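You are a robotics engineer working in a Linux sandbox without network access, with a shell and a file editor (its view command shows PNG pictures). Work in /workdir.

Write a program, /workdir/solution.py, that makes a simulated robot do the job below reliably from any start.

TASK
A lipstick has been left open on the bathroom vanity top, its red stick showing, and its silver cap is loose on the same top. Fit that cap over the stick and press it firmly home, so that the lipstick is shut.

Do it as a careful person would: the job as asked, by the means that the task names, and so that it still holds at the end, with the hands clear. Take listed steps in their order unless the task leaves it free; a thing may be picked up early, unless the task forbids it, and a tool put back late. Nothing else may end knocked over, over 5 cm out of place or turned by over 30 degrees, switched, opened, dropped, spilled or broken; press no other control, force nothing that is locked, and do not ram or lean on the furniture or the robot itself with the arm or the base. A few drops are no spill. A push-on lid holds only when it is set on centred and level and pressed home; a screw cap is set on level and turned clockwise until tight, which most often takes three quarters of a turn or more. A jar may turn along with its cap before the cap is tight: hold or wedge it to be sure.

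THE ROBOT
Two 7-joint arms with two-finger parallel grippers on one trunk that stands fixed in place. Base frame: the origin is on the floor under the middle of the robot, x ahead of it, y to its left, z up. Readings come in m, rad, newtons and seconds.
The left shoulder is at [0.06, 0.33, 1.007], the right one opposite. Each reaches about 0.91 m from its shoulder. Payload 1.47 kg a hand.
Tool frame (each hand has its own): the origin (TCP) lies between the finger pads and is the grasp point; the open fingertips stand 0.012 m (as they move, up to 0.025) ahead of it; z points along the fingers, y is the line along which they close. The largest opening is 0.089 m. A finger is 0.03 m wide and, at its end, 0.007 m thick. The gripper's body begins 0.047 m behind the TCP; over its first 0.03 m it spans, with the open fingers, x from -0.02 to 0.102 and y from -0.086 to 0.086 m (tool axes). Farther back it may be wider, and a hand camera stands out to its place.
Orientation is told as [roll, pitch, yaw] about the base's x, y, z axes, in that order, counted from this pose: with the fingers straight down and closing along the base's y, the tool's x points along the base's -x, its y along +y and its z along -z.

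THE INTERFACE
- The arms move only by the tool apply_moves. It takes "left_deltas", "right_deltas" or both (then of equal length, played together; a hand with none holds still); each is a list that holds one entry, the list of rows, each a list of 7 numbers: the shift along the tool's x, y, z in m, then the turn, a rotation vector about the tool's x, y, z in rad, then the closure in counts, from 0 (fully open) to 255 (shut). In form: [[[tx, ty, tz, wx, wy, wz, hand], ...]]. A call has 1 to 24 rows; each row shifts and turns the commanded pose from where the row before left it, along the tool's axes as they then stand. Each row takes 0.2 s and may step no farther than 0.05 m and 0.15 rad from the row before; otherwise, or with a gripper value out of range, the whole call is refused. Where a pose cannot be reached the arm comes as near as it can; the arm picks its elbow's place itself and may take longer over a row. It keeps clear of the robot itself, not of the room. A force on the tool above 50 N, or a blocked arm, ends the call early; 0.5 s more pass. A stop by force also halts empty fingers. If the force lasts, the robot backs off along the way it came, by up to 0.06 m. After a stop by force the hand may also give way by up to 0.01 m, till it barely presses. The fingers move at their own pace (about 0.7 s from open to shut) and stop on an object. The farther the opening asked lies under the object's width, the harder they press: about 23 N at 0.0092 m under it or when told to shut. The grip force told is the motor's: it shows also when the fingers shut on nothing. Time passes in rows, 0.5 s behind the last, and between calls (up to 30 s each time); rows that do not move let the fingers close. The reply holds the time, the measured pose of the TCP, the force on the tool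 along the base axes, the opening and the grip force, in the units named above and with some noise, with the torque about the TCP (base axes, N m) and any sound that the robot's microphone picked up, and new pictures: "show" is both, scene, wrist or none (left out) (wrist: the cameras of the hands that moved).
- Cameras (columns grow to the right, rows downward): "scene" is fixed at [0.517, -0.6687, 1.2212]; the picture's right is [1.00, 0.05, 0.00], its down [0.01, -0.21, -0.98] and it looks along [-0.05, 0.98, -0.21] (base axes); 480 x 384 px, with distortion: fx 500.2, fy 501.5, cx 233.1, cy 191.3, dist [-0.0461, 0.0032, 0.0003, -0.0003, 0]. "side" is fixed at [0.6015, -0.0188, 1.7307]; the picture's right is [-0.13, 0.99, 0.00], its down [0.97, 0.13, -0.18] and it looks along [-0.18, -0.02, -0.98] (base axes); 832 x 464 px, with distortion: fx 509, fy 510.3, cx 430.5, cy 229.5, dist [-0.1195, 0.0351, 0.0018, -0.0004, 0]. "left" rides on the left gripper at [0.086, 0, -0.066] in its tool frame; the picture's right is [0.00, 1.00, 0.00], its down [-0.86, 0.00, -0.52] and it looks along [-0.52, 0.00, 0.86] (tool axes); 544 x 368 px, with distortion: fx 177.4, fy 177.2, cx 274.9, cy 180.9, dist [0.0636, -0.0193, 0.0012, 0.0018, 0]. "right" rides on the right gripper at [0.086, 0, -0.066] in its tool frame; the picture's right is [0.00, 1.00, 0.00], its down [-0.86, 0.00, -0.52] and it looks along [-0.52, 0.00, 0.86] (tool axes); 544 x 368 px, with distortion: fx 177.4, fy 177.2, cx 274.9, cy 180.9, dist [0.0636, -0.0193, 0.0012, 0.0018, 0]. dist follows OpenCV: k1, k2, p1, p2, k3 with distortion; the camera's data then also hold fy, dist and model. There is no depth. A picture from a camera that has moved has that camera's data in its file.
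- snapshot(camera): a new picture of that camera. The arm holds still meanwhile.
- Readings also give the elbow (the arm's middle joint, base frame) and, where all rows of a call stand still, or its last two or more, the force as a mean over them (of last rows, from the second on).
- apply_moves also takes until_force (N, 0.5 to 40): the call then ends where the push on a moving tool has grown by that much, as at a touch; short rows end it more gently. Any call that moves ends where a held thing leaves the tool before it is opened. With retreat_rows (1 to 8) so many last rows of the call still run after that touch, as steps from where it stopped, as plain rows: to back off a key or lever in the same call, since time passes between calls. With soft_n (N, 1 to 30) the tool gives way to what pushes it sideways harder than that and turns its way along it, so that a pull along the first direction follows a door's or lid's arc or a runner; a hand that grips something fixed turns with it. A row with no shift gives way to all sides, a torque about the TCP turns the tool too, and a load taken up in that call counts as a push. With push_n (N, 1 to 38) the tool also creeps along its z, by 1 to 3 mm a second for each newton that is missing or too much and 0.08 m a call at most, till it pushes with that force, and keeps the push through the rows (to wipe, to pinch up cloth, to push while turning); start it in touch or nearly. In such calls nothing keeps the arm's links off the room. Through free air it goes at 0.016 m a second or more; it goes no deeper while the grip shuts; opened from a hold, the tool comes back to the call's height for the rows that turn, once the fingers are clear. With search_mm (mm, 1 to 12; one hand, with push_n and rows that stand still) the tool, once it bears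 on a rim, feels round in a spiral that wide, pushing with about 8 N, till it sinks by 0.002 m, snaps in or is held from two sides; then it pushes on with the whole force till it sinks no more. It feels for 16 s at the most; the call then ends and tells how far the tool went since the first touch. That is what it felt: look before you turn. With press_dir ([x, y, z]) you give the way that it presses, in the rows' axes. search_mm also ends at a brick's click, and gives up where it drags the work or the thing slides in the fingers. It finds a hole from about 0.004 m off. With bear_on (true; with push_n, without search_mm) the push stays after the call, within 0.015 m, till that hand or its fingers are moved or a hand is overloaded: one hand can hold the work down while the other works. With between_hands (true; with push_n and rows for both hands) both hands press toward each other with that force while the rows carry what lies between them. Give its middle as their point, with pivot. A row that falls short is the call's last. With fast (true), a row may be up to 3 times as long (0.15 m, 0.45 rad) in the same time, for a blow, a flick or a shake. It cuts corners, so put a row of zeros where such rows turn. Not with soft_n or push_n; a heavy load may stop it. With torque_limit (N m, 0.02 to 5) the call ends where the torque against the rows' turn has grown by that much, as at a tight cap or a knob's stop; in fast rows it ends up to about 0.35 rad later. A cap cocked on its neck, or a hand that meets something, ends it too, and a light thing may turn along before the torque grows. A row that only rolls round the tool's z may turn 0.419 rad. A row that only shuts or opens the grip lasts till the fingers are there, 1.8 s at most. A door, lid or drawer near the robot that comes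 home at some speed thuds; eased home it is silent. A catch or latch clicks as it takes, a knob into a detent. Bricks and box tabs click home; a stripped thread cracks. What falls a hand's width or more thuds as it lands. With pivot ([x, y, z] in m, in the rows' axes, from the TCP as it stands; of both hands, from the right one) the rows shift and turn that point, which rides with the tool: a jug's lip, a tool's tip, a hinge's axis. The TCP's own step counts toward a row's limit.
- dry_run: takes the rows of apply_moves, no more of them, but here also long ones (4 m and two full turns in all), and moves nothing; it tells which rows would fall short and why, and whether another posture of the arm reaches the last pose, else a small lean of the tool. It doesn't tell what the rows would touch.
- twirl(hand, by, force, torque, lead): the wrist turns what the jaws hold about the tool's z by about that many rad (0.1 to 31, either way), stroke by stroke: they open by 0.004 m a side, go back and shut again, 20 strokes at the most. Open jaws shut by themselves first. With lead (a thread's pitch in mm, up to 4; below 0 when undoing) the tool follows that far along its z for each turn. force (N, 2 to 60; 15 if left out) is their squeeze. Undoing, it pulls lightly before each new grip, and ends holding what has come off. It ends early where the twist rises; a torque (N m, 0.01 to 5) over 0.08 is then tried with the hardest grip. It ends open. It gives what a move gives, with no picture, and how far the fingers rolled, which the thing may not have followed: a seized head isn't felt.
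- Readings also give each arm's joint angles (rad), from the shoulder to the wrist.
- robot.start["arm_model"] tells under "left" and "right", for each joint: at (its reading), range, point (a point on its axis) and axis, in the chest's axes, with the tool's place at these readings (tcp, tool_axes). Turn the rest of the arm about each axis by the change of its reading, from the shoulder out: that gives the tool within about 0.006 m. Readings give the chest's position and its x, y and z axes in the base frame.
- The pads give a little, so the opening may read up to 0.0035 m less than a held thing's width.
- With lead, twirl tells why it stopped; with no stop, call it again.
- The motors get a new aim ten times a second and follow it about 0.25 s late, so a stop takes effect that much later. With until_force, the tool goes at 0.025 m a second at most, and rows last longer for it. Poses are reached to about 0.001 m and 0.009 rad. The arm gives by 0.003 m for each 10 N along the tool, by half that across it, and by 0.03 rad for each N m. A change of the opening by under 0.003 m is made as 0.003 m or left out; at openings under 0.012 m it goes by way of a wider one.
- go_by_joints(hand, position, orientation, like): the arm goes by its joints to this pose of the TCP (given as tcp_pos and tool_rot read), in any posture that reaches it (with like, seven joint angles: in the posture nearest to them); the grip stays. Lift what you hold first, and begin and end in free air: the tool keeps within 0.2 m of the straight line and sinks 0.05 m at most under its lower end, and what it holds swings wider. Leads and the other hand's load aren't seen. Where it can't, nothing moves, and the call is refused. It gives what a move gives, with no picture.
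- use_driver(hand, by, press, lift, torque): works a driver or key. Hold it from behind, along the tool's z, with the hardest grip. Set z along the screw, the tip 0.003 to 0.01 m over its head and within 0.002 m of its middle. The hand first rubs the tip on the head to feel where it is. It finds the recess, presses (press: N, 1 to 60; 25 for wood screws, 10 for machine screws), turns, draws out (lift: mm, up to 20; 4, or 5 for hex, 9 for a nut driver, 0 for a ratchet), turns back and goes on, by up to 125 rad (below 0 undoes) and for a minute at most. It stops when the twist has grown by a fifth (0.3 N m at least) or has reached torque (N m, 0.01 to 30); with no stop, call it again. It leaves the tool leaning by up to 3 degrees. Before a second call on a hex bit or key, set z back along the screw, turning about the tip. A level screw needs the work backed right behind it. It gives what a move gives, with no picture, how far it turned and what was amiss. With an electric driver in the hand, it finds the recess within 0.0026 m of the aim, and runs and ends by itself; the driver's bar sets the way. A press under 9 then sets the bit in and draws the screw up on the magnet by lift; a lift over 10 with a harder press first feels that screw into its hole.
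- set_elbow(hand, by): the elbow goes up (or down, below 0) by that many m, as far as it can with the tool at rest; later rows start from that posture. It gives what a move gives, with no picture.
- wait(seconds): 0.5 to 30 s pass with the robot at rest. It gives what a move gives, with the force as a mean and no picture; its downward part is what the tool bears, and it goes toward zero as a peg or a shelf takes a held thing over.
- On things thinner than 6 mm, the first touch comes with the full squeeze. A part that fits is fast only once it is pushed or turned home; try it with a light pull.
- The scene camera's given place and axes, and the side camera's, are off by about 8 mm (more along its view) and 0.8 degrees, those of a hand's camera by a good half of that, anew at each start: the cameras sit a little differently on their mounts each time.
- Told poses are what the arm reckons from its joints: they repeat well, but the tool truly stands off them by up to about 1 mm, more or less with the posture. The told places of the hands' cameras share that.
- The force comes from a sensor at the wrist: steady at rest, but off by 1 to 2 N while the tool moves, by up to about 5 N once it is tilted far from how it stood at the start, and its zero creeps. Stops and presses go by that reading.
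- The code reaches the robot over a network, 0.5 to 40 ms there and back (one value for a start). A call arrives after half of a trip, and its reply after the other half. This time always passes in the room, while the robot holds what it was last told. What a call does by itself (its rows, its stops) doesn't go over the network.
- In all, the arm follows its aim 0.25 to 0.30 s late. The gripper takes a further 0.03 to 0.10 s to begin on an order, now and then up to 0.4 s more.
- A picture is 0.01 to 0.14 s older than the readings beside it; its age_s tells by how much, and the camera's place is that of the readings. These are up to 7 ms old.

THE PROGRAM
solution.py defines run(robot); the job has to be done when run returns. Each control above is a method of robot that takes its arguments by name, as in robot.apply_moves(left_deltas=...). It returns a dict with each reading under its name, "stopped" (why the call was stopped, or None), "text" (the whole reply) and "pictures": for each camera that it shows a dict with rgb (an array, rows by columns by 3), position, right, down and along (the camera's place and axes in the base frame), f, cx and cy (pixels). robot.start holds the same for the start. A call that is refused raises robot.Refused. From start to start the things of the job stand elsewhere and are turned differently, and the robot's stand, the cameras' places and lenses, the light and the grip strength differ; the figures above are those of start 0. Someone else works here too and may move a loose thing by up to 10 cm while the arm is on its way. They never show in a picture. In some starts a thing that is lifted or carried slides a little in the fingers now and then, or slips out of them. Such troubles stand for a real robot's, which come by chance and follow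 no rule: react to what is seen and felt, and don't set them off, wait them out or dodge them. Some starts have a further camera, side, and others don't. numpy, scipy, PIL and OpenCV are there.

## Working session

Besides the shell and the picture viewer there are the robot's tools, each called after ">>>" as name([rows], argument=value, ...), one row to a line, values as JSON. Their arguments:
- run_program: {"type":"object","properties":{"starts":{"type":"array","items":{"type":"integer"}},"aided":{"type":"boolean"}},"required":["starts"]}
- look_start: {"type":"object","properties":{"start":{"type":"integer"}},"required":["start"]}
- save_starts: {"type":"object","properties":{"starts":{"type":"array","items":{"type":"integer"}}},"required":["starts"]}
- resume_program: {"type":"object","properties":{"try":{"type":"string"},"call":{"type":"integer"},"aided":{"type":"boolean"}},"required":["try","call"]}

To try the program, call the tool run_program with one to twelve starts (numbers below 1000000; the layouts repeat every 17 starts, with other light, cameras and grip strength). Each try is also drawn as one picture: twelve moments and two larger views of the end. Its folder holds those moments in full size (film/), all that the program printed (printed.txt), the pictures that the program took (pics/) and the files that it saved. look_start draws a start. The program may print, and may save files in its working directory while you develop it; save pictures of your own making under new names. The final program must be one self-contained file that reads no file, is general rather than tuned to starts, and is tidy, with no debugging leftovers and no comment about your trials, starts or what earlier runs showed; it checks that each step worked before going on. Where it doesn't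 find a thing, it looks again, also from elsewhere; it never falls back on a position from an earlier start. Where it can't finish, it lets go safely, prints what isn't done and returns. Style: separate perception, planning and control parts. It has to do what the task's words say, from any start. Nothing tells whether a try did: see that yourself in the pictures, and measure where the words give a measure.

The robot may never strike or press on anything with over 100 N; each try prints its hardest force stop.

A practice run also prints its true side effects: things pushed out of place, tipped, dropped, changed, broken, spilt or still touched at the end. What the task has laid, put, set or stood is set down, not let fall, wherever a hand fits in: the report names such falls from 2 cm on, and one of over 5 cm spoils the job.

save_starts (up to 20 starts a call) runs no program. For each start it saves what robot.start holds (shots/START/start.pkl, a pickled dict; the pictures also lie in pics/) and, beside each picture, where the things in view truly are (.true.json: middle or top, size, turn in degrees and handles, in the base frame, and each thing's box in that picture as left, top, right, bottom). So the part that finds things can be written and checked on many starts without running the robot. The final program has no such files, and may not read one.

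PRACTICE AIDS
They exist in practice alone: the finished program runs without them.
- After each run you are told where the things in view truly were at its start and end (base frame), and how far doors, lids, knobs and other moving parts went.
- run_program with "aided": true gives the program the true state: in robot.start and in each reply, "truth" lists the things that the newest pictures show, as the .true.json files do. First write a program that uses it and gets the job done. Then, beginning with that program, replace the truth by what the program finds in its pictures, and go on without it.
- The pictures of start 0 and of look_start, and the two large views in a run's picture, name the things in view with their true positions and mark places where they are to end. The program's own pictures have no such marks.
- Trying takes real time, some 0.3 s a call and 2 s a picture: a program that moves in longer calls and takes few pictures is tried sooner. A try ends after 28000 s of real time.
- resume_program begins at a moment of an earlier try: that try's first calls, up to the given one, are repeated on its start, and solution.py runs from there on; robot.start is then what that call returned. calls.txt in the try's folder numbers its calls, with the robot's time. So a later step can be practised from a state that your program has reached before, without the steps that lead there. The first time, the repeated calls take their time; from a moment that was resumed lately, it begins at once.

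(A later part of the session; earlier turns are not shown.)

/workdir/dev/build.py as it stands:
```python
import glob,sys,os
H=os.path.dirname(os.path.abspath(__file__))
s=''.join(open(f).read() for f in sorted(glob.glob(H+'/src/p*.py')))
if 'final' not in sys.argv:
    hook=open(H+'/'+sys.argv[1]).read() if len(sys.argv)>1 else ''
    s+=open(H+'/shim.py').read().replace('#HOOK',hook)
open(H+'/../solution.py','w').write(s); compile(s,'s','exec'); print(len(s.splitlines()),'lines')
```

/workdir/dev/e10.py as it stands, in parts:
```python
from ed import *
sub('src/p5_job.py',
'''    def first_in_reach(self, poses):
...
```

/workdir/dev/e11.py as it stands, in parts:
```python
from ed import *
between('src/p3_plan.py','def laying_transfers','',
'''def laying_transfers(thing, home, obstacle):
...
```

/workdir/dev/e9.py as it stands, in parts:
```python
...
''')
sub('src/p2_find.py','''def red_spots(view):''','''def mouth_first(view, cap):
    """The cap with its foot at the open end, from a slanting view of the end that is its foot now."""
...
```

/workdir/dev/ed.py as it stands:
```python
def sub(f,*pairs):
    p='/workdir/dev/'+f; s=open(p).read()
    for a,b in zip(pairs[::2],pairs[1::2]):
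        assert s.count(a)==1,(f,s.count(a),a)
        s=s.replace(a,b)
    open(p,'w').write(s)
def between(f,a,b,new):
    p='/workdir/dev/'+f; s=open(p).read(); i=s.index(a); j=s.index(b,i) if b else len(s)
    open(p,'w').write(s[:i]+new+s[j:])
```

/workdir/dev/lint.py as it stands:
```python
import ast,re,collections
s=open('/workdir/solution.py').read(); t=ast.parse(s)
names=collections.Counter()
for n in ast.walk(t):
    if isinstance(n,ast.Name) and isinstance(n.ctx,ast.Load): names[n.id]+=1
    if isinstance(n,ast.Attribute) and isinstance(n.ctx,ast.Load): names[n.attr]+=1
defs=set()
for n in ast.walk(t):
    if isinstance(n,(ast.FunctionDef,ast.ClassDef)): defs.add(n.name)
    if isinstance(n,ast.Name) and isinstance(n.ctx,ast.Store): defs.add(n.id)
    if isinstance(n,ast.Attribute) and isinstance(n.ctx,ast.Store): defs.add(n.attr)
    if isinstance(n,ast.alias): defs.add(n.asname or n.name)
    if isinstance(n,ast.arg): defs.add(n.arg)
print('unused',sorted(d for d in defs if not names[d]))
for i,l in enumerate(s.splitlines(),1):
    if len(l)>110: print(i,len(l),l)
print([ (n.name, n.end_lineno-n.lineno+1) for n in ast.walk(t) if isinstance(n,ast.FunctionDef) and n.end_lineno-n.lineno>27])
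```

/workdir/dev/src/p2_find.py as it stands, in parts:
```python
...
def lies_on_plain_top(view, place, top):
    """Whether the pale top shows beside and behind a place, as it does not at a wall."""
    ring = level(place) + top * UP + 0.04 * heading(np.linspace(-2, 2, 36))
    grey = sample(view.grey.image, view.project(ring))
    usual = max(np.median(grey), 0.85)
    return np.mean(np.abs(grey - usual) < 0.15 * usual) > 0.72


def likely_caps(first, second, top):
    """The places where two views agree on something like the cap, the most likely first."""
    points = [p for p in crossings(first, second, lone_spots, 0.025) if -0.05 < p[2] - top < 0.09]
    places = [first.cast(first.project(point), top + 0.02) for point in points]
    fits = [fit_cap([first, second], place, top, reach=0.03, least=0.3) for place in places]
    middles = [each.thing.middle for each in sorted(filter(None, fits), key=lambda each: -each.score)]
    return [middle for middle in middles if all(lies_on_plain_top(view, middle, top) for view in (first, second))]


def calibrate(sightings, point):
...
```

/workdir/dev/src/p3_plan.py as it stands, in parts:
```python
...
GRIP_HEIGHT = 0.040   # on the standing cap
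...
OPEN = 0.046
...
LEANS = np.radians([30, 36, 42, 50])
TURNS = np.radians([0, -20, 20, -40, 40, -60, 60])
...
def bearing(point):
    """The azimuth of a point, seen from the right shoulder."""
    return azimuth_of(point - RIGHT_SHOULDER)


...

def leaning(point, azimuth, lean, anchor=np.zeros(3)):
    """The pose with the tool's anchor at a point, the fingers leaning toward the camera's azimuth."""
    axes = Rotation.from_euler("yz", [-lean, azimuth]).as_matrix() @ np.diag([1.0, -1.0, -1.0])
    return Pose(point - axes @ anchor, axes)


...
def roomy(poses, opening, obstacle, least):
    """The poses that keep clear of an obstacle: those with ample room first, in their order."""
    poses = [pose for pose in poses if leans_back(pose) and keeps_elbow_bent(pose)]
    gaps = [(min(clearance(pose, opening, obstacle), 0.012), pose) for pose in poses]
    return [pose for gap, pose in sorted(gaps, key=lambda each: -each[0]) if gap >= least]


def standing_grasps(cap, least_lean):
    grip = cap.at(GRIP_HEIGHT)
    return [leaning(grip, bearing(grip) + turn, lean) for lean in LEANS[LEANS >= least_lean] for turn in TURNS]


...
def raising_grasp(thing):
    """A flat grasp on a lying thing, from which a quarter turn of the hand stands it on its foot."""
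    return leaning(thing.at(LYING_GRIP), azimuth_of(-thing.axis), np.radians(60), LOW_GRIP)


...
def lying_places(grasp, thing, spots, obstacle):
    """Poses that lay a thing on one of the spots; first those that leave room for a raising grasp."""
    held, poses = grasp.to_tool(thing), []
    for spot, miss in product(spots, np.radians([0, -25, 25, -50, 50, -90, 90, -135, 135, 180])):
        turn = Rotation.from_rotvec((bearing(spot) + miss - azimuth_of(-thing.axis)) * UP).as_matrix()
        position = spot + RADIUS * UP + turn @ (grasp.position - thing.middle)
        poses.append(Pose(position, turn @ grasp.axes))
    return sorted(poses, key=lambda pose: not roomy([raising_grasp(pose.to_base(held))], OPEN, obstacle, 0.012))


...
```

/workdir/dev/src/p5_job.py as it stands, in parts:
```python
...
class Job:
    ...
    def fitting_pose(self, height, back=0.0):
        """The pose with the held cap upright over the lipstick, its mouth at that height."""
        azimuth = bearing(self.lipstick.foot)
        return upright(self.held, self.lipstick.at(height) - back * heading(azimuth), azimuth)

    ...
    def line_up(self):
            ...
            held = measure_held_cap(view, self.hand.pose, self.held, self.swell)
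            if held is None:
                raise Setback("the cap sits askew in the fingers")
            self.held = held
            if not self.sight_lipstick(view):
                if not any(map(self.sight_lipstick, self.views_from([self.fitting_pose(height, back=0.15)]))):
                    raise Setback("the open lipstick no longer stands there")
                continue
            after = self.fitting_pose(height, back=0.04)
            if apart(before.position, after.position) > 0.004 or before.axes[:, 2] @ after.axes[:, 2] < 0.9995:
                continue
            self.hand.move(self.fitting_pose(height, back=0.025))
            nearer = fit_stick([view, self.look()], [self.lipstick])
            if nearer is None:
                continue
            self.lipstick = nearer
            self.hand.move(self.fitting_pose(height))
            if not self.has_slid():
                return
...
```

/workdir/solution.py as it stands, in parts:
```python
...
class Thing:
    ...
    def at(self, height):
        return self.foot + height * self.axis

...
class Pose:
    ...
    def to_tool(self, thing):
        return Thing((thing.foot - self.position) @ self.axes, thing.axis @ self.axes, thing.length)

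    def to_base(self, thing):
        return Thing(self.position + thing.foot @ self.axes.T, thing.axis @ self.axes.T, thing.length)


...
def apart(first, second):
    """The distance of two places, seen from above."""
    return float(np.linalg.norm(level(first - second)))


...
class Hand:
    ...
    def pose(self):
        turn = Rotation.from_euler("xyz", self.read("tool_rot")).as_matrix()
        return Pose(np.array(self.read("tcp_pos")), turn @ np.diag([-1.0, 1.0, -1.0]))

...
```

```bash
cd /workdir/dev; cat > e12.py <<'EOF'
from ed import *
sub('src/p2_find.py',
'''    return [middle for middle in middles if all(lies_on_plain_top(view, middle, top) for view in (first, second))]
''','''    return [middle for middle in middles
            if lies_on_plain_top(first, middle, top) and lies_on_plain_top(second, middle, top)]
''')
sub('src/p3_plan.py',
'''    grip = cap.at(GRIP_HEIGHT)
    return [leaning(grip, bearing(grip) + turn, lean) for lean in LEANS[LEANS >= least_lean] for turn in TURNS]
''','''    """Grasps on the top end of a standing cap, the steepest first."""
    grip, leans = cap.at(GRIP_HEIGHT), LEANS[LEANS >= least_lean]
    return [leaning(grip, bearing(grip) + turn, lean) for lean, turn in product(leans, TURNS)]
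''',
'''    held, poses = grasp.to_tool(thing), []
    for spot, miss''','''    def is_cramped(pose):
        laid = pose.to_base(grasp.to_tool(thing))
        return not roomy([raising_grasp(laid)], OPEN, obstacle, 0.012)

    poses = []
    for spot, miss''',
'''    return sorted(poses, key=lambda pose: not roomy([raising_grasp(pose.to_base(held))], OPEN, obstacle, 0.012))
''','''    return sorted(poses, key=is_cramped)
''',
'''def leaning(point''','''def nearly_same(first, second):
    """Whether two poses differ by little enough for one look to serve for both."""
    return apart(first.position, second.position) < 0.004 and first.axes[:, 2] @ second.axes[:, 2] > 0.9995


def leaning(point''')
sub('src/p5_job.py',
'''            after = self.fitting_pose(height, back=0.04)
            if apart(before.position, after.position) > 0.004 or before.axes[:, 2] @ after.axes[:, 2] < 0.9995:
''','''            if not nearly_same(before, self.fitting_pose(height, back=0.04)):
''')
EOF
python e12.py; python build.py final; python lint.py; grep -n -i "truth\|trial\|debug\|start [0-9]\|pickle\|open(" /workdir/solution.py; tail -c 300 /workdir/solution.py; md5sum /workdir/solution.py
```

```text
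1309 lines
unused ['_', '__init__']
[('outline', 43), ('line_up', 30)]
.heard_snap or not bears:
                break
        self.is_home = self.hand.heard_snap or bears
        self.hand.ease()


def run(robot):
    if Job(robot).run():
        print("Done: the cap is on the lipstick and pressed home.")
    else:
        print("Not done: the lipstick is not shut.")
1d520b56f3991037a0a9543575f0f656  /workdir/solution.py
```

>>> run_program(starts=[200,201,202,203,204,205,206,207,208,209,210,211])

```text
start 200: the program ran to its end; ended at 205 s after 144 calls; force stops 0; side effects: none; picture: runs/023_start200/film.png
truly, at the start (base frame, m): lipstick middle [0.69, 0.064, 0.893], turned -111.0 degrees; lipstick cap middle [0.58, -0.04, 0.883], turned -90.0 degrees; vanity light switch middle [0.706, 0.283, 1.196], turned to -0.0 degrees (shut 0.0, open 44.0); exhaust fan switch middle [0.754, 0.283, 1.196], turned to -0.0 degrees (shut 0.0, open 44.0); left tip-out tray middle [0.473, -0.223, 0.717], turned to -0.0 degrees (shut 0.0, open 40.0)
truly, at the end (base frame, m): lipstick middle [0.69, 0.063, 0.893], turned -112.0 degrees; lipstick cap middle [0.69, 0.063, 0.91], turned -82.0 degrees; left tip-out tray middle [0.473, -0.223, 0.717], turned to -0.0 degrees (shut 0.0, open 40.0); vanity light switch middle [0.706, 0.283, 1.196], turned to -0.0 degrees (shut 0.0, open 44.0)
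truly, parts that move: vanity light switch turns from 0 (shut) to 44 (open) degrees: -0 at the start, -0 to -0 on the way, -0 at the end; exhaust fan switch turns from 0 (shut) to 44 (open) degrees: -0 at the start, -0 to -0 on the way, -0 at the end; left tip-out tray turns from 0 (shut) to 40 (open) degrees: -0 at the start, -0 to -0 on the way, -0 at the end; hand soap bottle pump slides from 0 (shut) to 8 (open) mm: -0 at the start, -0 to -0 on the way, -0 at the end; left vanity drawer slides from 0 (shut) to 328 (open) mm: 0 at the start, 0 to 0 on the way, 0 at the end; basin stopper slides from 0 (shut) to 15 (open) mm: 0 at the start, 0 to 0 on the way, 0 at the end
Done: the cap is on the lipstick and pressed home.

start 201: the program ran to its end; ended at 174 s after 114 calls; force stops 0; side effects: none; picture: runs/023_start201/film.png
truly, at the start (base frame, m): lipstick middle [0.561, 0.149, 0.893], turned 120.0 degrees; lipstick cap middle [0.58, 0.01, 0.883], turned -90.0 degrees; vanity light switch middle [0.706, 0.333, 1.196], turned to -0.0 degrees (shut 0.0, open 44.0)
truly, at the end (base frame, m): lipstick middle [0.56, 0.148, 0.893], turned 121.0 degrees; lipstick cap middle [0.56, 0.148, 0.91], turned -80.0 degrees; left tip-out tray middle [0.473, -0.173, 0.717], turned to -0.0 degrees (shut 0.0, open 40.0); vanity light switch middle [0.706, 0.333, 1.196], turned to -0.0 degrees (shut 0.0, open 44.0)
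truly, parts that move: vanity light switch turns from 0 (shut) to 44 (open) degrees: -0 at the start, -0 to -0 on the way, -0 at the end; left tip-out tray turns from 0 (shut) to 40 (open) degrees: -0 at the start, -0 to -0 on the way, -0 at the end; left vanity drawer slides from 0 (shut) to 328 (open) mm: 0 at the start, 0 to 0 on the way, 0 at the end; basin stopper slides from 0 (shut) to 15 (open) mm: 0 at the start, 0 to 0 on the way, 0 at the end
Done: the cap is on the lipstick and pressed home.

start 202: the program ran to its end; ended at 160 s after 111 calls; force stops 0; side effects: none; picture: runs/023_start202/film.png
truly, at the start (base frame, m): lipstick middle [0.561, 0.021, 0.893], turned 146.0 degrees; lipstick cap middle [0.58, -0.04, 0.883], turned -90.0 degrees; vanity light switch middle [0.706, 0.283, 1.196], turned to -0.0 degrees (shut 0.0, open 44.0)
truly, at the end (base frame, m): lipstick middle [0.56, 0.02, 0.893], turned 147.0 degrees; lipstick cap middle [0.56, 0.02, 0.91], turned -123.0 degrees; left tip-out tray middle [0.473, -0.223, 0.717], turned to -0.0 degrees (shut 0.0, open 40.0); vanity light switch middle [0.706, 0.283, 1.196], turned to -0.0 degrees (shut 0.0, open 44.0)
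truly, parts that move: vanity light switch turns from 0 (shut) to 44 (open) degrees: -0 at the start, -0 to -0 on the way, -0 at the end; left tip-out tray turns from 0 (shut) to 40 (open) degrees: -0 at the start, -0 to -0 on the way, -0 at the end; hand soap bottle pump slides from 0 (shut) to 8 (open) mm: -0 at the start, -0 to -0 on the way, -0 at the end; left vanity drawer slides from 0 (shut) to 328 (open) mm: 0 at the start, 0 to 0 on the way, 0 at the end; basin stopper slides from 0 (shut) to 15 (open) mm: 0 at the start, 0 to 0 on the way, 0 at the end
Done: the cap is on the lipstick and pressed home.

start 203: the program ran to its end; ended at 182 s after 116 calls; force stops 0; side effects: none; picture: runs/023_start203/film.png
truly, at the start (base frame, m): lipstick middle [0.668, 0.068, 0.893], turned -93.0 degrees; lipstick cap middle [0.58, -0.09, 0.883], turned -90.0 degrees; vanity light switch middle [0.706, 0.233, 1.196], turned to -0.0 degrees (shut 0.0, open 44.0); exhaust fan switch middle [0.754, 0.233, 1.196], turned to -0.0 degrees (shut 0.0, open 44.0); left tip-out tray middle [0.473, -0.273, 0.717], turned to -0.0 degrees (shut 0.0, open 40.0)
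truly, at the end (base frame, m): lipstick middle [0.668, 0.067, 0.893], turned -93.0 degrees; lipstick cap middle [0.668, 0.067, 0.91], turned -81.0 degrees; left tip-out tray middle [0.473, -0.273, 0.717], turned to -0.0 degrees (shut 0.0, open 40.0); vanity light switch middle [0.706, 0.233, 1.196], turned to -0.0 degrees (shut 0.0, open 44.0)
truly, parts that move: vanity light switch turns from 0 (shut) to 44 (open) degrees: -0 at the start, -0 to -0 on the way, -0 at the end; exhaust fan switch turns from 0 (shut) to 44 (open) degrees: -0 at the start, -0 to -0 on the way, -0 at the end; left tip-out tray turns from 0 (shut) to 40 (open) degrees: -0 at the start, -0 to -0 on the way, -0 at the end; left vanity drawer slides from 0 (shut) to 328 (open) mm: 0 at the start, 0 to 0 on the way, 0 at the end; hand soap bottle pump slides from 0 (shut) to 8 (open) mm: -0 at the start, -0 to -0 on the way, -0 at the end; basin stopper slides from 0 (shut) to 15 (open) mm: 0 at the start, 0 to 0 on the way, 0 at the end
Done: the cap is on the lipstick and pressed home.

start 204: the program ran to its end; ended at 182 s after 117 calls; force stops 0; side effects: none; picture: runs/023_start204/film.png
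truly, at the start (base frame, m): lipstick middle [0.668, 0.058, 0.893], turned -74.0 degrees; vanity light switch middle [0.706, 0.233, 1.196], turned to -0.0 degrees (shut 0.0, open 44.0); lipstick cap middle [0.58, -0.09, 0.883], turned -90.0 degrees; exhaust fan switch middle [0.754, 0.233, 1.196], turned to -0.0 degrees (shut 0.0, open 44.0)
truly, at the end (base frame, m): lipstick middle [0.667, 0.057, 0.893], turned -73.0 degrees; lipstick cap middle [0.667, 0.057, 0.91], turned -82.0 degrees; left tip-out tray middle [0.473, -0.273, 0.717], turned to -0.0 degrees (shut 0.0, open 40.0); vanity light switch middle [0.706, 0.233, 1.196], turned to -0.0 degrees (shut 0.0, open 44.0)
truly, parts that move: vanity light switch turns from 0 (shut) to 44 (open) degrees: -0 at the start, -0 to -0 on the way, -0 at the end; exhaust fan switch turns from 0 (shut) to 44 (open) degrees: -0 at the start, -0 to -0 on the way, -0 at the end; left tip-out tray turns from 0 (shut) to 40 (open) degrees: -0 at the start, -0 to -0 on the way, -0 at the end; left vanity drawer slides from 0 (shut) to 328 (open) mm: 0 at the start, 0 to 0 on the way, 0 at the end; basin stopper slides from 0 (shut) to 15 (open) mm: 0 at the start, 0 to 0 on the way, 0 at the end
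Done: the cap is on the lipstick and pressed home.

start 205: the program ran to its end; ended at 173 s after 116 calls; force stops 0; side effects: none; picture: runs/023_start205/film.png
truly, at the start (base frame, m): lipstick middle [0.643, 0.064, 0.893], turned -170.0 degrees; lipstick cap middle [0.58, -0.04, 0.883], turned -90.0 degrees; vanity light switch middle [0.706, 0.283, 1.196], turned to -0.0 degrees (shut 0.0, open 44.0); exhaust fan switch middle [0.754, 0.283, 1.196], turned to -0.0 degrees (shut 0.0, open 44.0); left tip-out tray middle [0.473, -0.223, 0.717], turned to -0.0 degrees (shut 0.0, open 40.0)
truly, at the end (base frame, m): lipstick middle [0.643, 0.064, 0.893], turned -171.0 degrees; lipstick cap middle [0.643, 0.064, 0.91], turned -86.0 degrees; left tip-out tray middle [0.473, -0.223, 0.717], turned to -0.0 degrees (shut 0.0, open 40.0); vanity light switch middle [0.706, 0.283, 1.196], turned to -0.0 degrees (shut 0.0, open 44.0)
truly, parts that move: vanity light switch turns from 0 (shut) to 44 (open) degrees: -0 at the start, -0 to -0 on the way, -0 at the end; exhaust fan switch turns from 0 (shut) to 44 (open) degrees: -0 at the start, -0 to -0 on the way, -0 at the end; left tip-out tray turns from 0 (shut) to 40 (open) degrees: -0 at the start, -0 to -0 on the way, -0 at the end; left vanity drawer slides from 0 (shut) to 328 (open) mm: 0 at the start, 0 to 0 on the way, 0 at the end; basin stopper slides from 0 (shut) to 15 (open) mm: 0 at the start, 0 to 0 on the way, 0 at the end
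Done: the cap is on the lipstick and pressed home.

start 206: the program ran to its end; ended at 182 s after 116 calls; force stops 0; side effects: none; picture: runs/023_start206/film.png
truly, at the start (base frame, m): lipstick middle [0.735, -0.018, 0.893], turned -86.0 degrees; lipstick cap middle [0.58, -0.04, 0.883], turned -90.0 degrees; vanity light switch middle [0.706, 0.283, 1.196], turned to -0.0 degrees (shut 0.0, open 44.0); exhaust fan switch middle [0.754, 0.283, 1.196], turned to -0.0 degrees (shut 0.0, open 44.0); left tip-out tray middle [0.473, -0.223, 0.717], turned to -0.0 degrees (shut 0.0, open 40.0)
truly, at the end (base frame, m): lipstick middle [0.735, -0.018, 0.893], turned -87.0 degrees; lipstick cap middle [0.735, -0.018, 0.91], turned -96.0 degrees; left tip-out tray middle [0.473, -0.223, 0.717], turned to -0.0 degrees (shut 0.0, open 40.0); vanity light switch middle [0.706, 0.283, 1.196], turned to -0.0 degrees (shut 0.0, open 44.0)
truly, parts that move: vanity light switch turns from 0 (shut) to 44 (open) degrees: -0 at the start, -0 to -0 on the way, -0 at the end; exhaust fan switch turns from 0 (shut) to 44 (open) degrees: -0 at the start, -0 to -0 on the way, -0 at the end; left tip-out tray turns from 0 (shut) to 40 (open) degrees: -0 at the start, -0 to -0 on the way, -0 at the end; hand soap bottle pump slides from 0 (shut) to 8 (open) mm: -0 at the start, -0 to -0 on the way, -0 at the end; left vanity drawer slides from 0 (shut) to 328 (open) mm: 0 at the start, 0 to 0 on the way, 0 at the end; faucet lever turns from 0 (shut) to 25 (open) degrees: -0 at the start, -0 to -0 on the way, -0 at the end; faucet temperature collar turns from -45 (shut) to 45 (open) degrees: 0 at the start, 0 to 0 on the way, 0 at the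 end; basin stopper slides from 0 (shut) to 15 (open) mm: 0 at the start, 0 to 0 on the way, 0 at the end
Done: the cap is on the lipstick and pressed home.

start 207: the program ran to its end; ended at 188 s after 119 calls; force stops 0; side effects: none; picture: runs/023_start207/film.png
truly, at the start (base frame, m): lipstick middle [0.734, 0.032, 0.893], turned 173.0 degrees; vanity light switch middle [0.706, 0.233, 1.196], turned to -0.0 degrees (shut 0.0, open 44.0); lipstick cap middle [0.58, -0.09, 0.883], turned -90.0 degrees; exhaust fan switch middle [0.754, 0.233, 1.196], turned to -0.0 degrees (shut 0.0, open 44.0)
truly, at the end (base frame, m): lipstick middle [0.733, 0.032, 0.893], turned 173.0 degrees; lipstick cap middle [0.733, 0.032, 0.91], turned -86.0 degrees; left tip-out tray middle [0.473, -0.273, 0.717], turned to -0.0 degrees (shut 0.0, open 40.0); vanity light switch middle [0.706, 0.233, 1.196], turned to -0.0 degrees (shut 0.0, open 44.0)
truly, parts that move: vanity light switch turns from 0 (shut) to 44 (open) degrees: -0 at the start, -0 to -0 on the way, -0 at the end; exhaust fan switch turns from 0 (shut) to 44 (open) degrees: -0 at the start, -0 to -0 on the way, -0 at the end; left tip-out tray turns from 0 (shut) to 40 (open) degrees: -0 at the start, -0 to -0 on the way, -0 at the end; hand soap bottle pump slides from 0 (shut) to 8 (open) mm: -0 at the start, -0 to -0 on the way, -0 at the end; left vanity drawer slides from 0 (shut) to 328 (open) mm: 0 at the start, 0 to 0 on the way, 0 at the end; basin stopper slides from 0 (shut) to 15 (open) mm: 0 at the start, 0 to 0 on the way, 0 at the end
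Done: the cap is on the lipstick and pressed home.

start 208: the program ran to its end; ended at 162 s after 111 calls; force stops 0; side effects: none; picture: runs/023_start208/film.png
truly, at the start (base frame, m): lipstick middle [0.572, 0.002, 0.893], turned 14.0 degrees; vanity light switch middle [0.706, 0.233, 1.196], turned to -0.0 degrees (shut 0.0, open 44.0); lipstick cap middle [0.58, -0.09, 0.883], turned -90.0 degrees; left tip-out tray middle [0.473, -0.273, 0.717], turned to -0.0 degrees (shut 0.0, open 40.0)
truly, at the end (base frame, m): lipstick middle [0.572, 0.002, 0.893], turned 14.0 degrees; lipstick cap middle [0.572, 0.002, 0.91], turned -82.0 degrees; left tip-out tray middle [0.473, -0.273, 0.717], turned to -0.0 degrees (shut 0.0, open 40.0); vanity light switch middle [0.706, 0.233, 1.196], turned to -0.0 degrees (shut 0.0, open 44.0)
truly, parts that move: vanity light switch turns from 0 (shut) to 44 (open) degrees: -0 at the start, -0 to -0 on the way, -0 at the end; left tip-out tray turns from 0 (shut) to 40 (open) degrees: -0 at the start, -0 to -0 on the way, -0 at the end; left vanity drawer slides from 0 (shut) to 328 (open) mm: 0 at the start, 0 to 0 on the way, 0 at the end; hand soap bottle pump slides from 0 (shut) to 8 (open) mm: -0 at the start, -0 to -0 on the way, -0 at the end; basin stopper slides from 0 (shut) to 15 (open) mm: 0 at the start, 0 to 0 on the way, 0 at the end
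Done: the cap is on the lipstick and pressed home.

start 209: the program ran to its end; ended at 197 s after 143 calls; force stops 0; side effects: none; picture: runs/023_start209/film.png
truly, at the start (base frame, m): lipstick middle [0.613, 0.077, 0.893], turned 136.0 degrees; vanity light switch middle [0.706, 0.283, 1.196], turned to -0.0 degrees (shut 0.0, open 44.0); lipstick cap middle [0.58, -0.04, 0.883], turned -90.0 degrees; exhaust fan switch middle [0.754, 0.283, 1.196], turned to -0.0 degrees (shut 0.0, open 44.0)
truly, at the end (base frame, m): lipstick middle [0.613, 0.077, 0.893], turned 136.0 degrees; lipstick cap middle [0.613, 0.077, 0.91], turned -83.0 degrees; left tip-out tray middle [0.473, -0.223, 0.717], turned to -0.0 degrees (shut 0.0, open 40.0); vanity light switch middle [0.706, 0.283, 1.196], turned to -0.0 degrees (shut 0.0, open 44.0)
truly, parts that move: vanity light switch turns from 0 (shut) to 44 (open) degrees: -0 at the start, -0 to -0 on the way, -0 at the end; exhaust fan switch turns from 0 (shut) to 44 (open) degrees: -0 at the start, -0 to -0 on the way, -0 at the end; left tip-out tray turns from 0 (shut) to 40 (open) degrees: -0 at the start, -0 to -0 on the way, -0 at the end; hand soap bottle pump slides from 0 (shut) to 8 (open) mm: -0 at the start, -0 to -0 on the way, -0 at the end; left vanity drawer slides from 0 (shut) to 328 (open) mm: 0 at the start, 0 to 0 on the way, 0 at the end; basin stopper slides from 0 (shut) to 15 (open) mm: 0 at the start, 0 to 0 on the way, 0 at the end
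Done: the cap is on the lipstick and pressed home.

start 210: the program ran to its end; ended at 157 s after 111 calls; force stops 0; side effects: none; picture: runs/023_start210/film.png
truly, at the start (base frame, m): lipstick middle [0.554, 0.026, 0.893], turned -27.0 degrees; lipstick cap middle [0.58, -0.04, 0.883], turned -90.0 degrees
truly, at the end (base frame, m): lipstick middle [0.552, 0.025, 0.893], turned -27.0 degrees; lipstick cap middle [0.552, 0.025, 0.91], turned -100.0 degrees; left tip-out tray middle [0.473, -0.223, 0.717], turned to -0.0 degrees (shut 0.0, open 40.0)
truly, parts that move: left tip-out tray turns from 0 (shut) to 40 (open) degrees: -0 at the start, -0 to -0 on the way, -0 at the end; left vanity drawer slides from 0 (shut) to 328 (open) mm: 0 at the start, 0 to 0 on the way, 0 at the end; basin stopper slides from 0 (shut) to 15 (open) mm: 0 at the start, 0 to 0 on the way, 0 at the end
Done: the cap is on the lipstick and pressed home.

start 211: the program ran to its end; ended at 187 s after 118 calls; force stops 0; side effects: none; picture: runs/023_start211/film.png
truly, at the start (base frame, m): lipstick middle [0.729, 0.04, 0.893], turned -179.0 degrees; lipstick cap middle [0.58, -0.04, 0.883], turned -90.0 degrees; vanity light switch middle [0.706, 0.283, 1.196], turned to -0.0 degrees (shut 0.0, open 44.0); exhaust fan switch middle [0.754, 0.283, 1.196], turned to -0.0 degrees (shut 0.0, open 44.0)
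truly, at the end (base frame, m): lipstick middle [0.729, 0.04, 0.893], turned -179.0 degrees; left tip-out tray middle [0.473, -0.223, 0.717], turned to -0.0 degrees (shut 0.0, open 40.0); lipstick cap middle [0.729, 0.04, 0.91], turned -91.0 degrees; vanity light switch middle [0.706, 0.283, 1.196], turned to -0.0 degrees (shut 0.0, open 44.0)
truly, parts that move: vanity light switch turns from 0 (shut) to 44 (open) degrees: -0 at the start, -0 to -0 on the way, -0 at the end; exhaust fan switch turns from 0 (shut) to 44 (open) degrees: -0 at the start, -0 to -0 on the way, -0 at the end; left tip-out tray turns from 0 (shut) to 40 (open) degrees: -0 at the start, -0 to -0 on the way, -0 at the end; left vanity drawer slides from 0 (shut) to 328 (open) mm: 0 at the start, 0 to 0 on the way, 0 at the end; basin stopper slides from 0 (shut) to 15 (open) mm: 0 at the start, 0 to 0 on the way, 0 at the end
Done: the cap is on the lipstick and pressed home.
```

View /workdir/runs/023_start209/film.png

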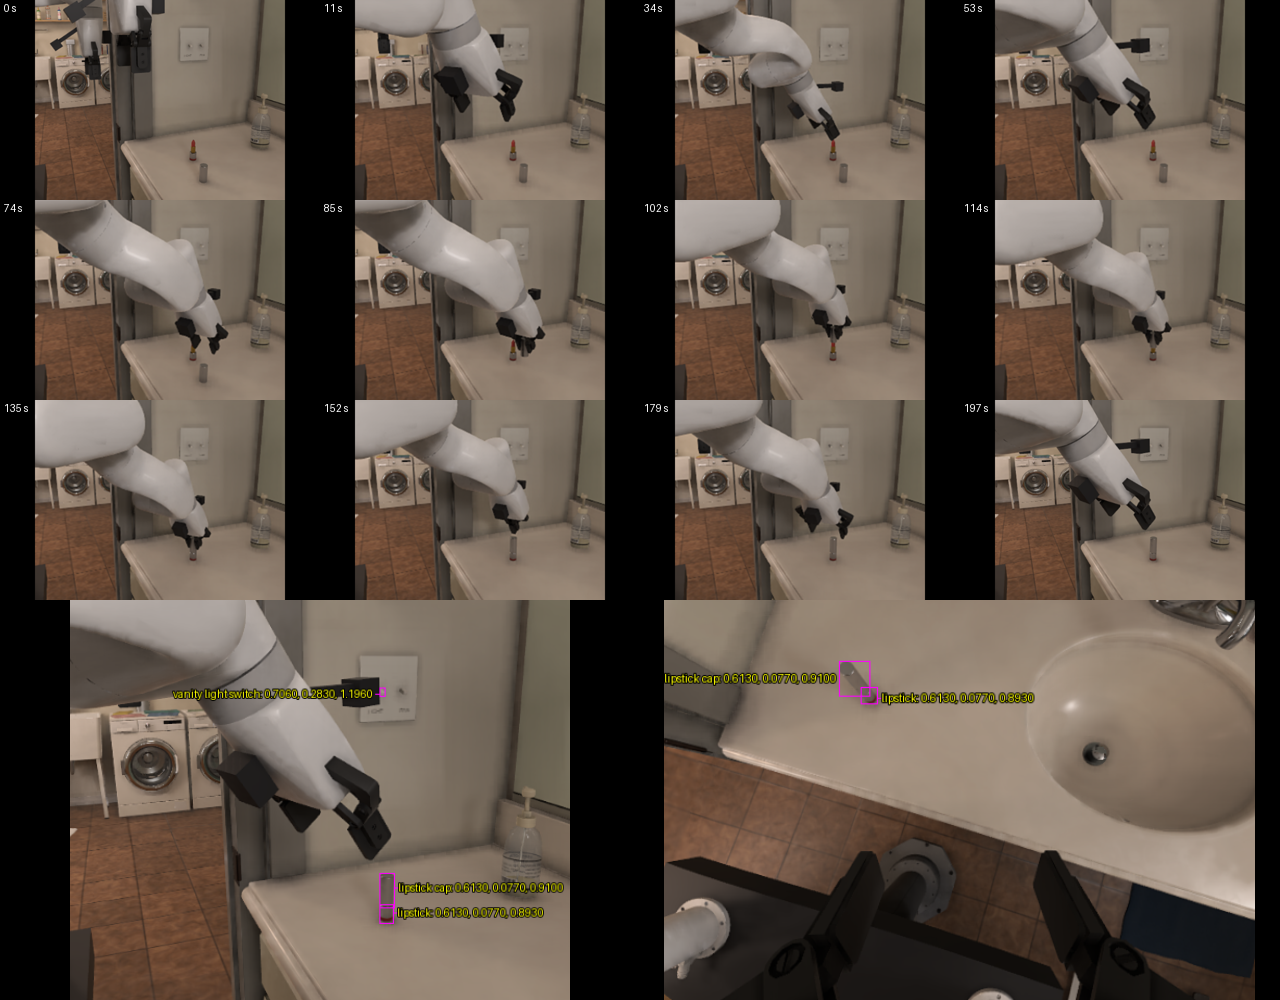

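```bash
cp /workdir/solution.py /workdir/dev/final_v1.py; cp -r /workdir/dev/src /workdir/dev/src_v1; cat /workdir/runs/023_start2*/printed.txt | sort | uniq -c
```

```text
     12 Done: the cap is on the lipstick and pressed home.
```

>>> run_program(starts=[3212,4517,5820,7123,8426,9729,11032,12335,13638,14941,16244,17547])

```text
start 3212: the program ran to its end; ended at 212 s after 150 calls; force stops 0; side effects: none; picture: runs/024_start3212/film.png
truly, at the start (base frame, m): lipstick middle [0.668, 0.068, 0.893], turned -93.0 degrees; lipstick cap middle [0.58, -0.09, 0.883], turned -90.0 degrees; vanity light switch middle [0.706, 0.233, 1.196], turned to -0.0 degrees (shut 0.0, open 44.0); exhaust fan switch middle [0.754, 0.233, 1.196], turned to -0.0 degrees (shut 0.0, open 44.0)
truly, at the end (base frame, m): lipstick middle [0.668, 0.068, 0.893], turned -93.0 degrees; lipstick cap middle [0.668, 0.068, 0.91], turned -82.0 degrees; left tip-out tray middle [0.473, -0.273, 0.717], turned to -0.0 degrees (shut 0.0, open 40.0); vanity light switch middle [0.706, 0.233, 1.196], turned to -0.0 degrees (shut 0.0, open 44.0)
truly, parts that move: vanity light switch turns from 0 (shut) to 44 (open) degrees: -0 at the start, -0 to -0 on the way, -0 at the end; exhaust fan switch turns from 0 (shut) to 44 (open) degrees: -0 at the start, -0 to -0 on the way, -0 at the end; left tip-out tray turns from 0 (shut) to 40 (open) degrees: -0 at the start, -0 to -0 on the way, -0 at the end; left vanity drawer slides from 0 (shut) to 328 (open) mm: 0 at the start, 0 to 0 on the way, 0 at the end; hand soap bottle pump slides from 0 (shut) to 8 (open) mm: -0 at the start, -0 to -0 on the way, -0 at the end; basin stopper slides from 0 (shut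) to 15 (open) mm: 0 at the start, 0 to 0 on the way, 0 at the end
Done: the cap is on the lipstick and pressed home.

start 4517: the program ran to its end; ended at 192 s after 121 calls; force stops 0; side effects: none; picture: runs/024_start4517/film.png
truly, at the start (base frame, m): lipstick middle [0.698, 0.138, 0.893], turned -117.0 degrees; vanity light switch middle [0.656, 0.333, 1.196], turned to -0.0 degrees (shut 0.0, open 44.0); lipstick cap middle [0.53, 0.01, 0.883], turned -90.0 degrees; exhaust fan switch middle [0.704, 0.333, 1.196], turned to -0.0 degrees (shut 0.0, open 44.0)
truly, at the end (base frame, m): lipstick middle [0.697, 0.139, 0.893], turned -118.0 degrees; left tip-out tray middle [0.423, -0.173, 0.717], turned to -0.0 degrees (shut 0.0, open 40.0); vanity light switch middle [0.656, 0.333, 1.196], turned to -0.0 degrees (shut 0.0, open 44.0); lipstick cap middle [0.697, 0.139, 0.91], turned -92.0 degrees; exhaust fan switch middle [0.704, 0.333, 1.196], turned to -0.0 degrees (shut 0.0, open 44.0)
truly, parts that move: vanity light switch turns from 0 (shut) to 44 (open) degrees: -0 at the start, -0 to -0 on the way, -0 at the end; exhaust fan switch turns from 0 (shut) to 44 (open) degrees: -0 at the start, -0 to -0 on the way, -0 at the end; left tip-out tray turns from 0 (shut) to 40 (open) degrees: -0 at the start, -0 to -0 on the way, -0 at the end; hand soap bottle pump slides from 0 (shut) to 8 (open) mm: -0 at the start, -0 to -0 on the way, -0 at the end; faucet lever turns from 0 (shut) to 25 (open) degrees: -0 at the start, -0 to -0 on the way, -0 at the end; left vanity drawer slides from 0 (shut) to 328 (open) mm: 0 at the start, 0 to 0 on the way, 0 at the end; basin stopper slides from 0 (shut) to 15 (open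) mm: 0 at the start, 0 to 0 on the way, 0 at the end
Done: the cap is on the lipstick and pressed home.

start 5820: the program ran to its end; ended at 723 s after 356 calls; force stops 0; side effects: none; picture: runs/024_start5820/film.png
truly, at the start (base frame, m): lipstick middle [0.554, 0.026, 0.893], turned -27.0 degrees; lipstick cap middle [0.58, -0.04, 0.883], turned -90.0 degrees
truly, at the end (base frame, m): lipstick middle [0.56, 0.03, 0.893], turned -26.0 degrees; lipstick cap middle [0.56, 0.03, 0.91], turned 141.0 degrees; left tip-out tray middle [0.473, -0.223, 0.717], turned to -0.0 degrees (shut 0.0, open 40.0)
truly, parts that move: left tip-out tray turns from 0 (shut) to 40 (open) degrees: -0 at the start, -0 to -0 on the way, -0 at the end; left vanity drawer slides from 0 (shut) to 328 (open) mm: 0 at the start, 0 to 0 on the way, 0 at the end; basin stopper slides from 0 (shut) to 15 (open) mm: 0 at the start, 0 to 0 on the way, 0 at the end
Setback: a move was stopped (stopped in row 5 (right hand): the held thing left the tool; the commanded pose is now the measured one).
Setback: a move was stopped (stopped in row 6 (right hand): the held thing left the tool; the commanded pose is now the measured one).
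Setback: a move was stopped (stopped in row 24 (right hand): the held thing left the tool; the commanded pose is now the measured one).
Done: the cap is on the lipstick and pressed home.

start 7123: the program ran to its end; ended at 176 s after 115 calls; force stops 0; side effects: none; picture: runs/024_start7123/film.png
truly, at the start (base frame, m): lipstick middle [0.668, 0.058, 0.893], turned -74.0 degrees; lipstick cap middle [0.58, -0.09, 0.883], turned -90.0 degrees; vanity light switch middle [0.706, 0.233, 1.196], turned to -0.0 degrees (shut 0.0, open 44.0); exhaust fan switch middle [0.754, 0.233, 1.196], turned to -0.0 degrees (shut 0.0, open 44.0); left tip-out tray middle [0.473, -0.273, 0.717], turned to -0.0 degrees (shut 0.0, open 40.0)
truly, at the end (base frame, m): lipstick middle [0.668, 0.057, 0.893], turned -74.0 degrees; lipstick cap middle [0.668, 0.057, 0.91], turned -82.0 degrees; left tip-out tray middle [0.473, -0.273, 0.717], turned to -0.0 degrees (shut 0.0, open 40.0); vanity light switch middle [0.706, 0.233, 1.196], turned to -0.0 degrees (shut 0.0, open 44.0)
truly, parts that move: vanity light switch turns from 0 (shut) to 44 (open) degrees: -0 at the start, -0 to -0 on the way, -0 at the end; exhaust fan switch turns from 0 (shut) to 44 (open) degrees: -0 at the start, -0 to -0 on the way, -0 at the end; left tip-out tray turns from 0 (shut) to 40 (open) degrees: -0 at the start, -0 to -0 on the way, -0 at the end; left vanity drawer slides from 0 (shut) to 328 (open) mm: 0 at the start, 0 to 0 on the way, 0 at the end; hand soap bottle pump slides from 0 (shut) to 8 (open) mm: -0 at the start, -0 to -0 on the way, -0 at the end; basin stopper slides from 0 (shut) to 15 (open) mm: 0 at the start, 0 to 0 on the way,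 0 at the end
Done: the cap is on the lipstick and pressed home.

start 8426: the program ran to its end; ended at 155 s after 108 calls; force stops 0; side effects: none; picture: runs/024_start8426/film.png
truly, at the start (base frame, m): lipstick middle [0.533, 0.053, 0.893], turned 17.0 degrees; lipstick cap middle [0.58, 0.01, 0.883], turned -90.0 degrees; vanity light switch middle [0.706, 0.333, 1.196], turned to -0.0 degrees (shut 0.0, open 44.0)
truly, at the end (base frame, m): lipstick middle [0.533, 0.052, 0.893], turned 19.0 degrees; lipstick cap middle [0.533, 0.052, 0.91], turned -142.0 degrees; left tip-out tray middle [0.473, -0.173, 0.717], turned to -0.0 degrees (shut 0.0, open 40.0); vanity light switch middle [0.706, 0.333, 1.196], turned to -0.0 degrees (shut 0.0, open 44.0)
truly, parts that move: vanity light switch turns from 0 (shut) to 44 (open) degrees: -0 at the start, -0 to -0 on the way, -0 at the end; left tip-out tray turns from 0 (shut) to 40 (open) degrees: -0 at the start, -0 to -0 on the way, -0 at the end; hand soap bottle pump slides from 0 (shut) to 8 (open) mm: -0 at the start, -0 to -0 on the way, -0 at the end; left vanity drawer slides from 0 (shut) to 328 (open) mm: 0 at the start, 0 to 0 on the way, 0 at the end; basin stopper slides from 0 (shut) to 15 (open) mm: 0 at the start, 0 to 0 on the way, 0 at the end
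Done: the cap is on the lipstick and pressed home.

start 9729: the program ran to its end; ended at 202 s after 147 calls; force stops 0; side effects: none; picture: runs/024_start9729/film.png
truly, at the start (base frame, m): lipstick middle [0.613, 0.077, 0.893], turned 136.0 degrees; vanity light switch middle [0.706, 0.283, 1.196], turned to -0.0 degrees (shut 0.0, open 44.0); lipstick cap middle [0.58, -0.04, 0.883], turned -90.0 degrees; exhaust fan switch middle [0.754, 0.283, 1.196], turned to -0.0 degrees (shut 0.0, open 44.0)
truly, at the end (base frame, m): lipstick middle [0.612, 0.077, 0.893], turned 136.0 degrees; lipstick cap middle [0.612, 0.077, 0.91], turned -84.0 degrees; left tip-out tray middle [0.473, -0.223, 0.717], turned to -0.0 degrees (shut 0.0, open 40.0); vanity light switch middle [0.706, 0.283, 1.196], turned to -0.0 degrees (shut 0.0, open 44.0)
truly, parts that move: vanity light switch turns from 0 (shut) to 44 (open) degrees: -0 at the start, -0 to -0 on the way, -0 at the end; exhaust fan switch turns from 0 (shut) to 44 (open) degrees: -0 at the start, -0 to -0 on the way, -0 at the end; left tip-out tray turns from 0 (shut) to 40 (open) degrees: -0 at the start, -0 to -0 on the way, -0 at the end; left vanity drawer slides from 0 (shut) to 328 (open) mm: 0 at the start, 0 to 0 on the way, 0 at the end; basin stopper slides from 0 (shut) to 15 (open) mm: 0 at the start, 0 to 0 on the way, 0 at the end
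Done: the cap is on the lipstick and pressed home.

start 11032: the program ran to its end; ended at 179 s after 116 calls; force stops 0; side effects: none; picture: runs/024_start11032/film.png
truly, at the start (base frame, m): lipstick middle [0.668, 0.068, 0.893], turned -93.0 degrees; vanity light switch middle [0.706, 0.233, 1.196], turned to -0.0 degrees (shut 0.0, open 44.0); lipstick cap middle [0.58, -0.09, 0.883], turned -90.0 degrees; exhaust fan switch middle [0.754, 0.233, 1.196], turned to -0.0 degrees (shut 0.0, open 44.0)
truly, at the end (base frame, m): lipstick middle [0.668, 0.068, 0.893], turned -93.0 degrees; lipstick cap middle [0.668, 0.068, 0.91], turned -81.0 degrees; left tip-out tray middle [0.473, -0.273, 0.717], turned to -0.0 degrees (shut 0.0, open 40.0); vanity light switch middle [0.706, 0.233, 1.196], turned to -0.0 degrees (shut 0.0, open 44.0)
truly, parts that move: vanity light switch turns from 0 (shut) to 44 (open) degrees: -0 at the start, -0 to -0 on the way, -0 at the end; exhaust fan switch turns from 0 (shut) to 44 (open) degrees: -0 at the start, -0 to -0 on the way, -0 at the end; left tip-out tray turns from 0 (shut) to 40 (open) degrees: -0 at the start, -0 to -0 on the way, -0 at the end; left vanity drawer slides from 0 (shut) to 328 (open) mm: 0 at the start, 0 to 0 on the way, 0 at the end; hand soap bottle pump slides from 0 (shut) to 8 (open) mm: -0 at the start, -0 to -0 on the way, -0 at the end; basin stopper slides from 0 (shut) to 15 (open) mm: 0 at the start, 0 to 0 on the way, 0 at the end
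Done: the cap is on the lipstick and pressed home.

start 12335: the program ran to its end; ended at 166 s after 113 calls; force stops 0; side effects: none; picture: runs/024_start12335/film.png
truly, at the start (base frame, m): lipstick middle [0.637, 0.057, 0.893], turned 101.0 degrees; vanity light switch middle [0.706, 0.283, 1.196], turned to -0.0 degrees (shut 0.0, open 44.0); lipstick cap middle [0.58, -0.04, 0.883], turned -90.0 degrees; exhaust fan switch middle [0.754, 0.283, 1.196], turned to -0.0 degrees (shut 0.0, open 44.0); left tip-out tray middle [0.473, -0.223, 0.717], turned to -0.0 degrees (shut 0.0, open 40.0)
truly, at the end (base frame, m): lipstick middle [0.637, 0.056, 0.893], turned 101.0 degrees; lipstick cap middle [0.637, 0.056, 0.91], turned -86.0 degrees; left tip-out tray middle [0.473, -0.223, 0.717], turned to -0.0 degrees (shut 0.0, open 40.0); vanity light switch middle [0.706, 0.283, 1.196], turned to -0.0 degrees (shut 0.0, open 44.0)
truly, parts that move: vanity light switch turns from 0 (shut) to 44 (open) degrees: -0 at the start, -0 to -0 on the way, -0 at the end; exhaust fan switch turns from 0 (shut) to 44 (open) degrees: -0 at the start, -0 to -0 on the way, -0 at the end; left tip-out tray turns from 0 (shut) to 40 (open) degrees: -0 at the start, -0 to -0 on the way, -0 at the end; left vanity drawer slides from 0 (shut) to 328 (open) mm: 0 at the start, 0 to 0 on the way, 0 at the end; basin stopper slides from 0 (shut) to 15 (open) mm: 0 at the start, 0 to 0 on the way, 0 at the end
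Done: the cap is on the lipstick and pressed home.

start 13638: the program ran to its end; ended at 163 s after 111 calls; force stops 0; side effects: none; picture: runs/024_start13638/film.png
truly, at the start (base frame, m): lipstick middle [0.572, 0.002, 0.893], turned 14.0 degrees; lipstick cap middle [0.58, -0.09, 0.883], turned -90.0 degrees; vanity light switch middle [0.706, 0.233, 1.196], turned to -0.0 degrees (shut 0.0, open 44.0); exhaust fan switch middle [0.754, 0.233, 1.196], turned to -0.0 degrees (shut 0.0, open 44.0); left tip-out tray middle [0.473, -0.273, 0.717], turned to -0.0 degrees (shut 0.0, open 40.0)
truly, at the end (base frame, m): lipstick middle [0.571, 0.0, 0.893], turned 14.0 degrees; lipstick cap middle [0.571, 0.0, 0.91], turned -81.0 degrees; left tip-out tray middle [0.473, -0.273, 0.717], turned to -0.0 degrees (shut 0.0, open 40.0)
truly, parts that move: vanity light switch turns from 0 (shut) to 44 (open) degrees: -0 at the start, -0 to -0 on the way, -0 at the end; exhaust fan switch turns from 0 (shut) to 44 (open) degrees: -0 at the start, -0 to -0 on the way, -0 at the end; left tip-out tray turns from 0 (shut) to 40 (open) degrees: -0 at the start, -0 to -0 on the way, -0 at the end; left vanity drawer slides from 0 (shut) to 328 (open) mm: 0 at the start, 0 to 0 on the way, 0 at the end; hand soap bottle pump slides from 0 (shut) to 8 (open) mm: -0 at the start, -0 to -0 on the way, -0 at the end; basin stopper slides from 0 (shut) to 15 (open) mm: 0 at the start, 0 to 0 on the way, 0 at the end
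Done: the cap is on the lipstick and pressed home.

start 14941: the program ran to its end; ended at 160 s after 111 calls; force stops 0; side effects: none; picture: runs/024_start14941/film.png
truly, at the start (base frame, m): lipstick middle [0.561, 0.021, 0.893], turned 146.0 degrees; vanity light switch middle [0.706, 0.283, 1.196], turned to -0.0 degrees (shut 0.0, open 44.0); lipstick cap middle [0.58, -0.04, 0.883], turned -90.0 degrees; exhaust fan switch middle [0.754, 0.283, 1.196], turned to -0.0 degrees (shut 0.0, open 44.0)
truly, at the end (base frame, m): lipstick middle [0.56, 0.021, 0.893], turned 147.0 degrees; lipstick cap middle [0.56, 0.021, 0.91], turned -123.0 degrees; left tip-out tray middle [0.473, -0.222, 0.717], turned to -0.0 degrees (shut 0.0, open 40.0); vanity light switch middle [0.706, 0.283, 1.196], turned to -0.0 degrees (shut 0.0, open 44.0)
truly, parts that move: vanity light switch turns from 0 (shut) to 44 (open) degrees: -0 at the start, -0 to -0 on the way, -0 at the end; exhaust fan switch turns from 0 (shut) to 44 (open) degrees: -0 at the start, -0 to -0 on the way, -0 at the end; left tip-out tray turns from 0 (shut) to 40 (open) degrees: -0 at the start, -0 to -0 on the way, -0 at the end; hand soap bottle pump slides from 0 (shut) to 8 (open) mm: -0 at the start, -0 to -0 on the way, -0 at the end; left vanity drawer slides from 0 (shut) to 328 (open) mm: 0 at the start, 0 to 0 on the way, 0 at the end; basin stopper slides from 0 (shut) to 15 (open) mm: 0 at the start, 0 to 0 on the way, 0 at the end
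Done: the cap is on the lipstick and pressed home.

start 16244: the program ran to its end; ended at 179 s after 118 calls; force stops 0; side effects: none; picture: runs/024_start16244/film.png
truly, at the start (base frame, m): lipstick middle [0.698, 0.043, 0.893], turned -65.0 degrees; lipstick cap middle [0.58, -0.04, 0.883], turned -90.0 degrees; vanity light switch middle [0.706, 0.283, 1.196], turned to -0.0 degrees (shut 0.0, open 44.0); exhaust fan switch middle [0.754, 0.283, 1.196], turned to -0.0 degrees (shut 0.0, open 44.0)
truly, at the end (base frame, m): lipstick middle [0.698, 0.043, 0.893], turned -66.0 degrees; lipstick cap middle [0.698, 0.043, 0.91], turned -90.0 degrees; left tip-out tray middle [0.473, -0.222, 0.717], turned to -0.0 degrees (shut 0.0, open 40.0); vanity light switch middle [0.706, 0.283, 1.196], turned to -0.0 degrees (shut 0.0, open 44.0)
truly, parts that move: vanity light switch turns from 0 (shut) to 44 (open) degrees: -0 at the start, -0 to -0 on the way, -0 at the end; exhaust fan switch turns from 0 (shut) to 44 (open) degrees: -0 at the start, -0 to -0 on the way, -0 at the end; left tip-out tray turns from 0 (shut) to 40 (open) degrees: -0 at the start, -0 to -0 on the way, -0 at the end; hand soap bottle pump slides from 0 (shut) to 8 (open) mm: -0 at the start, -0 to -0 on the way, -0 at the end; left vanity drawer slides from 0 (shut) to 328 (open) mm: 0 at the start, 0 to 0 on the way, 0 at the end; basin stopper slides from 0 (shut) to 15 (open) mm: 0 at the start, 0 to 0 on the way, 0 at the end
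Done: the cap is on the lipstick and pressed home.

start 17547: the program ran to its end; ended at 189 s after 120 calls; force stops 0; side effects: none; picture: runs/024_start17547/film.png
truly, at the start (base frame, m): lipstick middle [0.734, 0.032, 0.893], turned 173.0 degrees; lipstick cap middle [0.58, -0.09, 0.883], turned -90.0 degrees; vanity light switch middle [0.706, 0.233, 1.196], turned to -0.0 degrees (shut 0.0, open 44.0); exhaust fan switch middle [0.754, 0.233, 1.196], turned to -0.0 degrees (shut 0.0, open 44.0); left tip-out tray middle [0.473, -0.273, 0.717], turned to -0.0 degrees (shut 0.0, open 40.0)
truly, at the end (base frame, m): lipstick middle [0.733, 0.032, 0.893], turned 173.0 degrees; lipstick cap middle [0.733, 0.032, 0.91], turned -87.0 degrees; left tip-out tray middle [0.473, -0.273, 0.717], turned to -0.0 degrees (shut 0.0, open 40.0); vanity light switch middle [0.706, 0.233, 1.196], turned to -0.0 degrees (shut 0.0, open 44.0)
truly, parts that move: vanity light switch turns from 0 (shut) to 44 (open) degrees: -0 at the start, -0 to -0 on the way, -0 at the end; exhaust fan switch turns from 0 (shut) to 44 (open) degrees: -0 at the start, -0 to -0 on the way, -0 at the end; left tip-out tray turns from 0 (shut) to 40 (open) degrees: -0 at the start, -0 to -0 on the way, -0 at the end; hand soap bottle pump slides from 0 (shut) to 8 (open) mm: -0 at the start, -0 to -0 on the way, -0 at the end; left vanity drawer slides from 0 (shut) to 328 (open) mm: 0 at the start, 0 to 0 on the way, 0 at the end; basin stopper slides from 0 (shut) to 15 (open) mm: 0 at the start, 0 to 0 on the way, 0 at the end
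Done: the cap is on the lipstick and pressed home.
```

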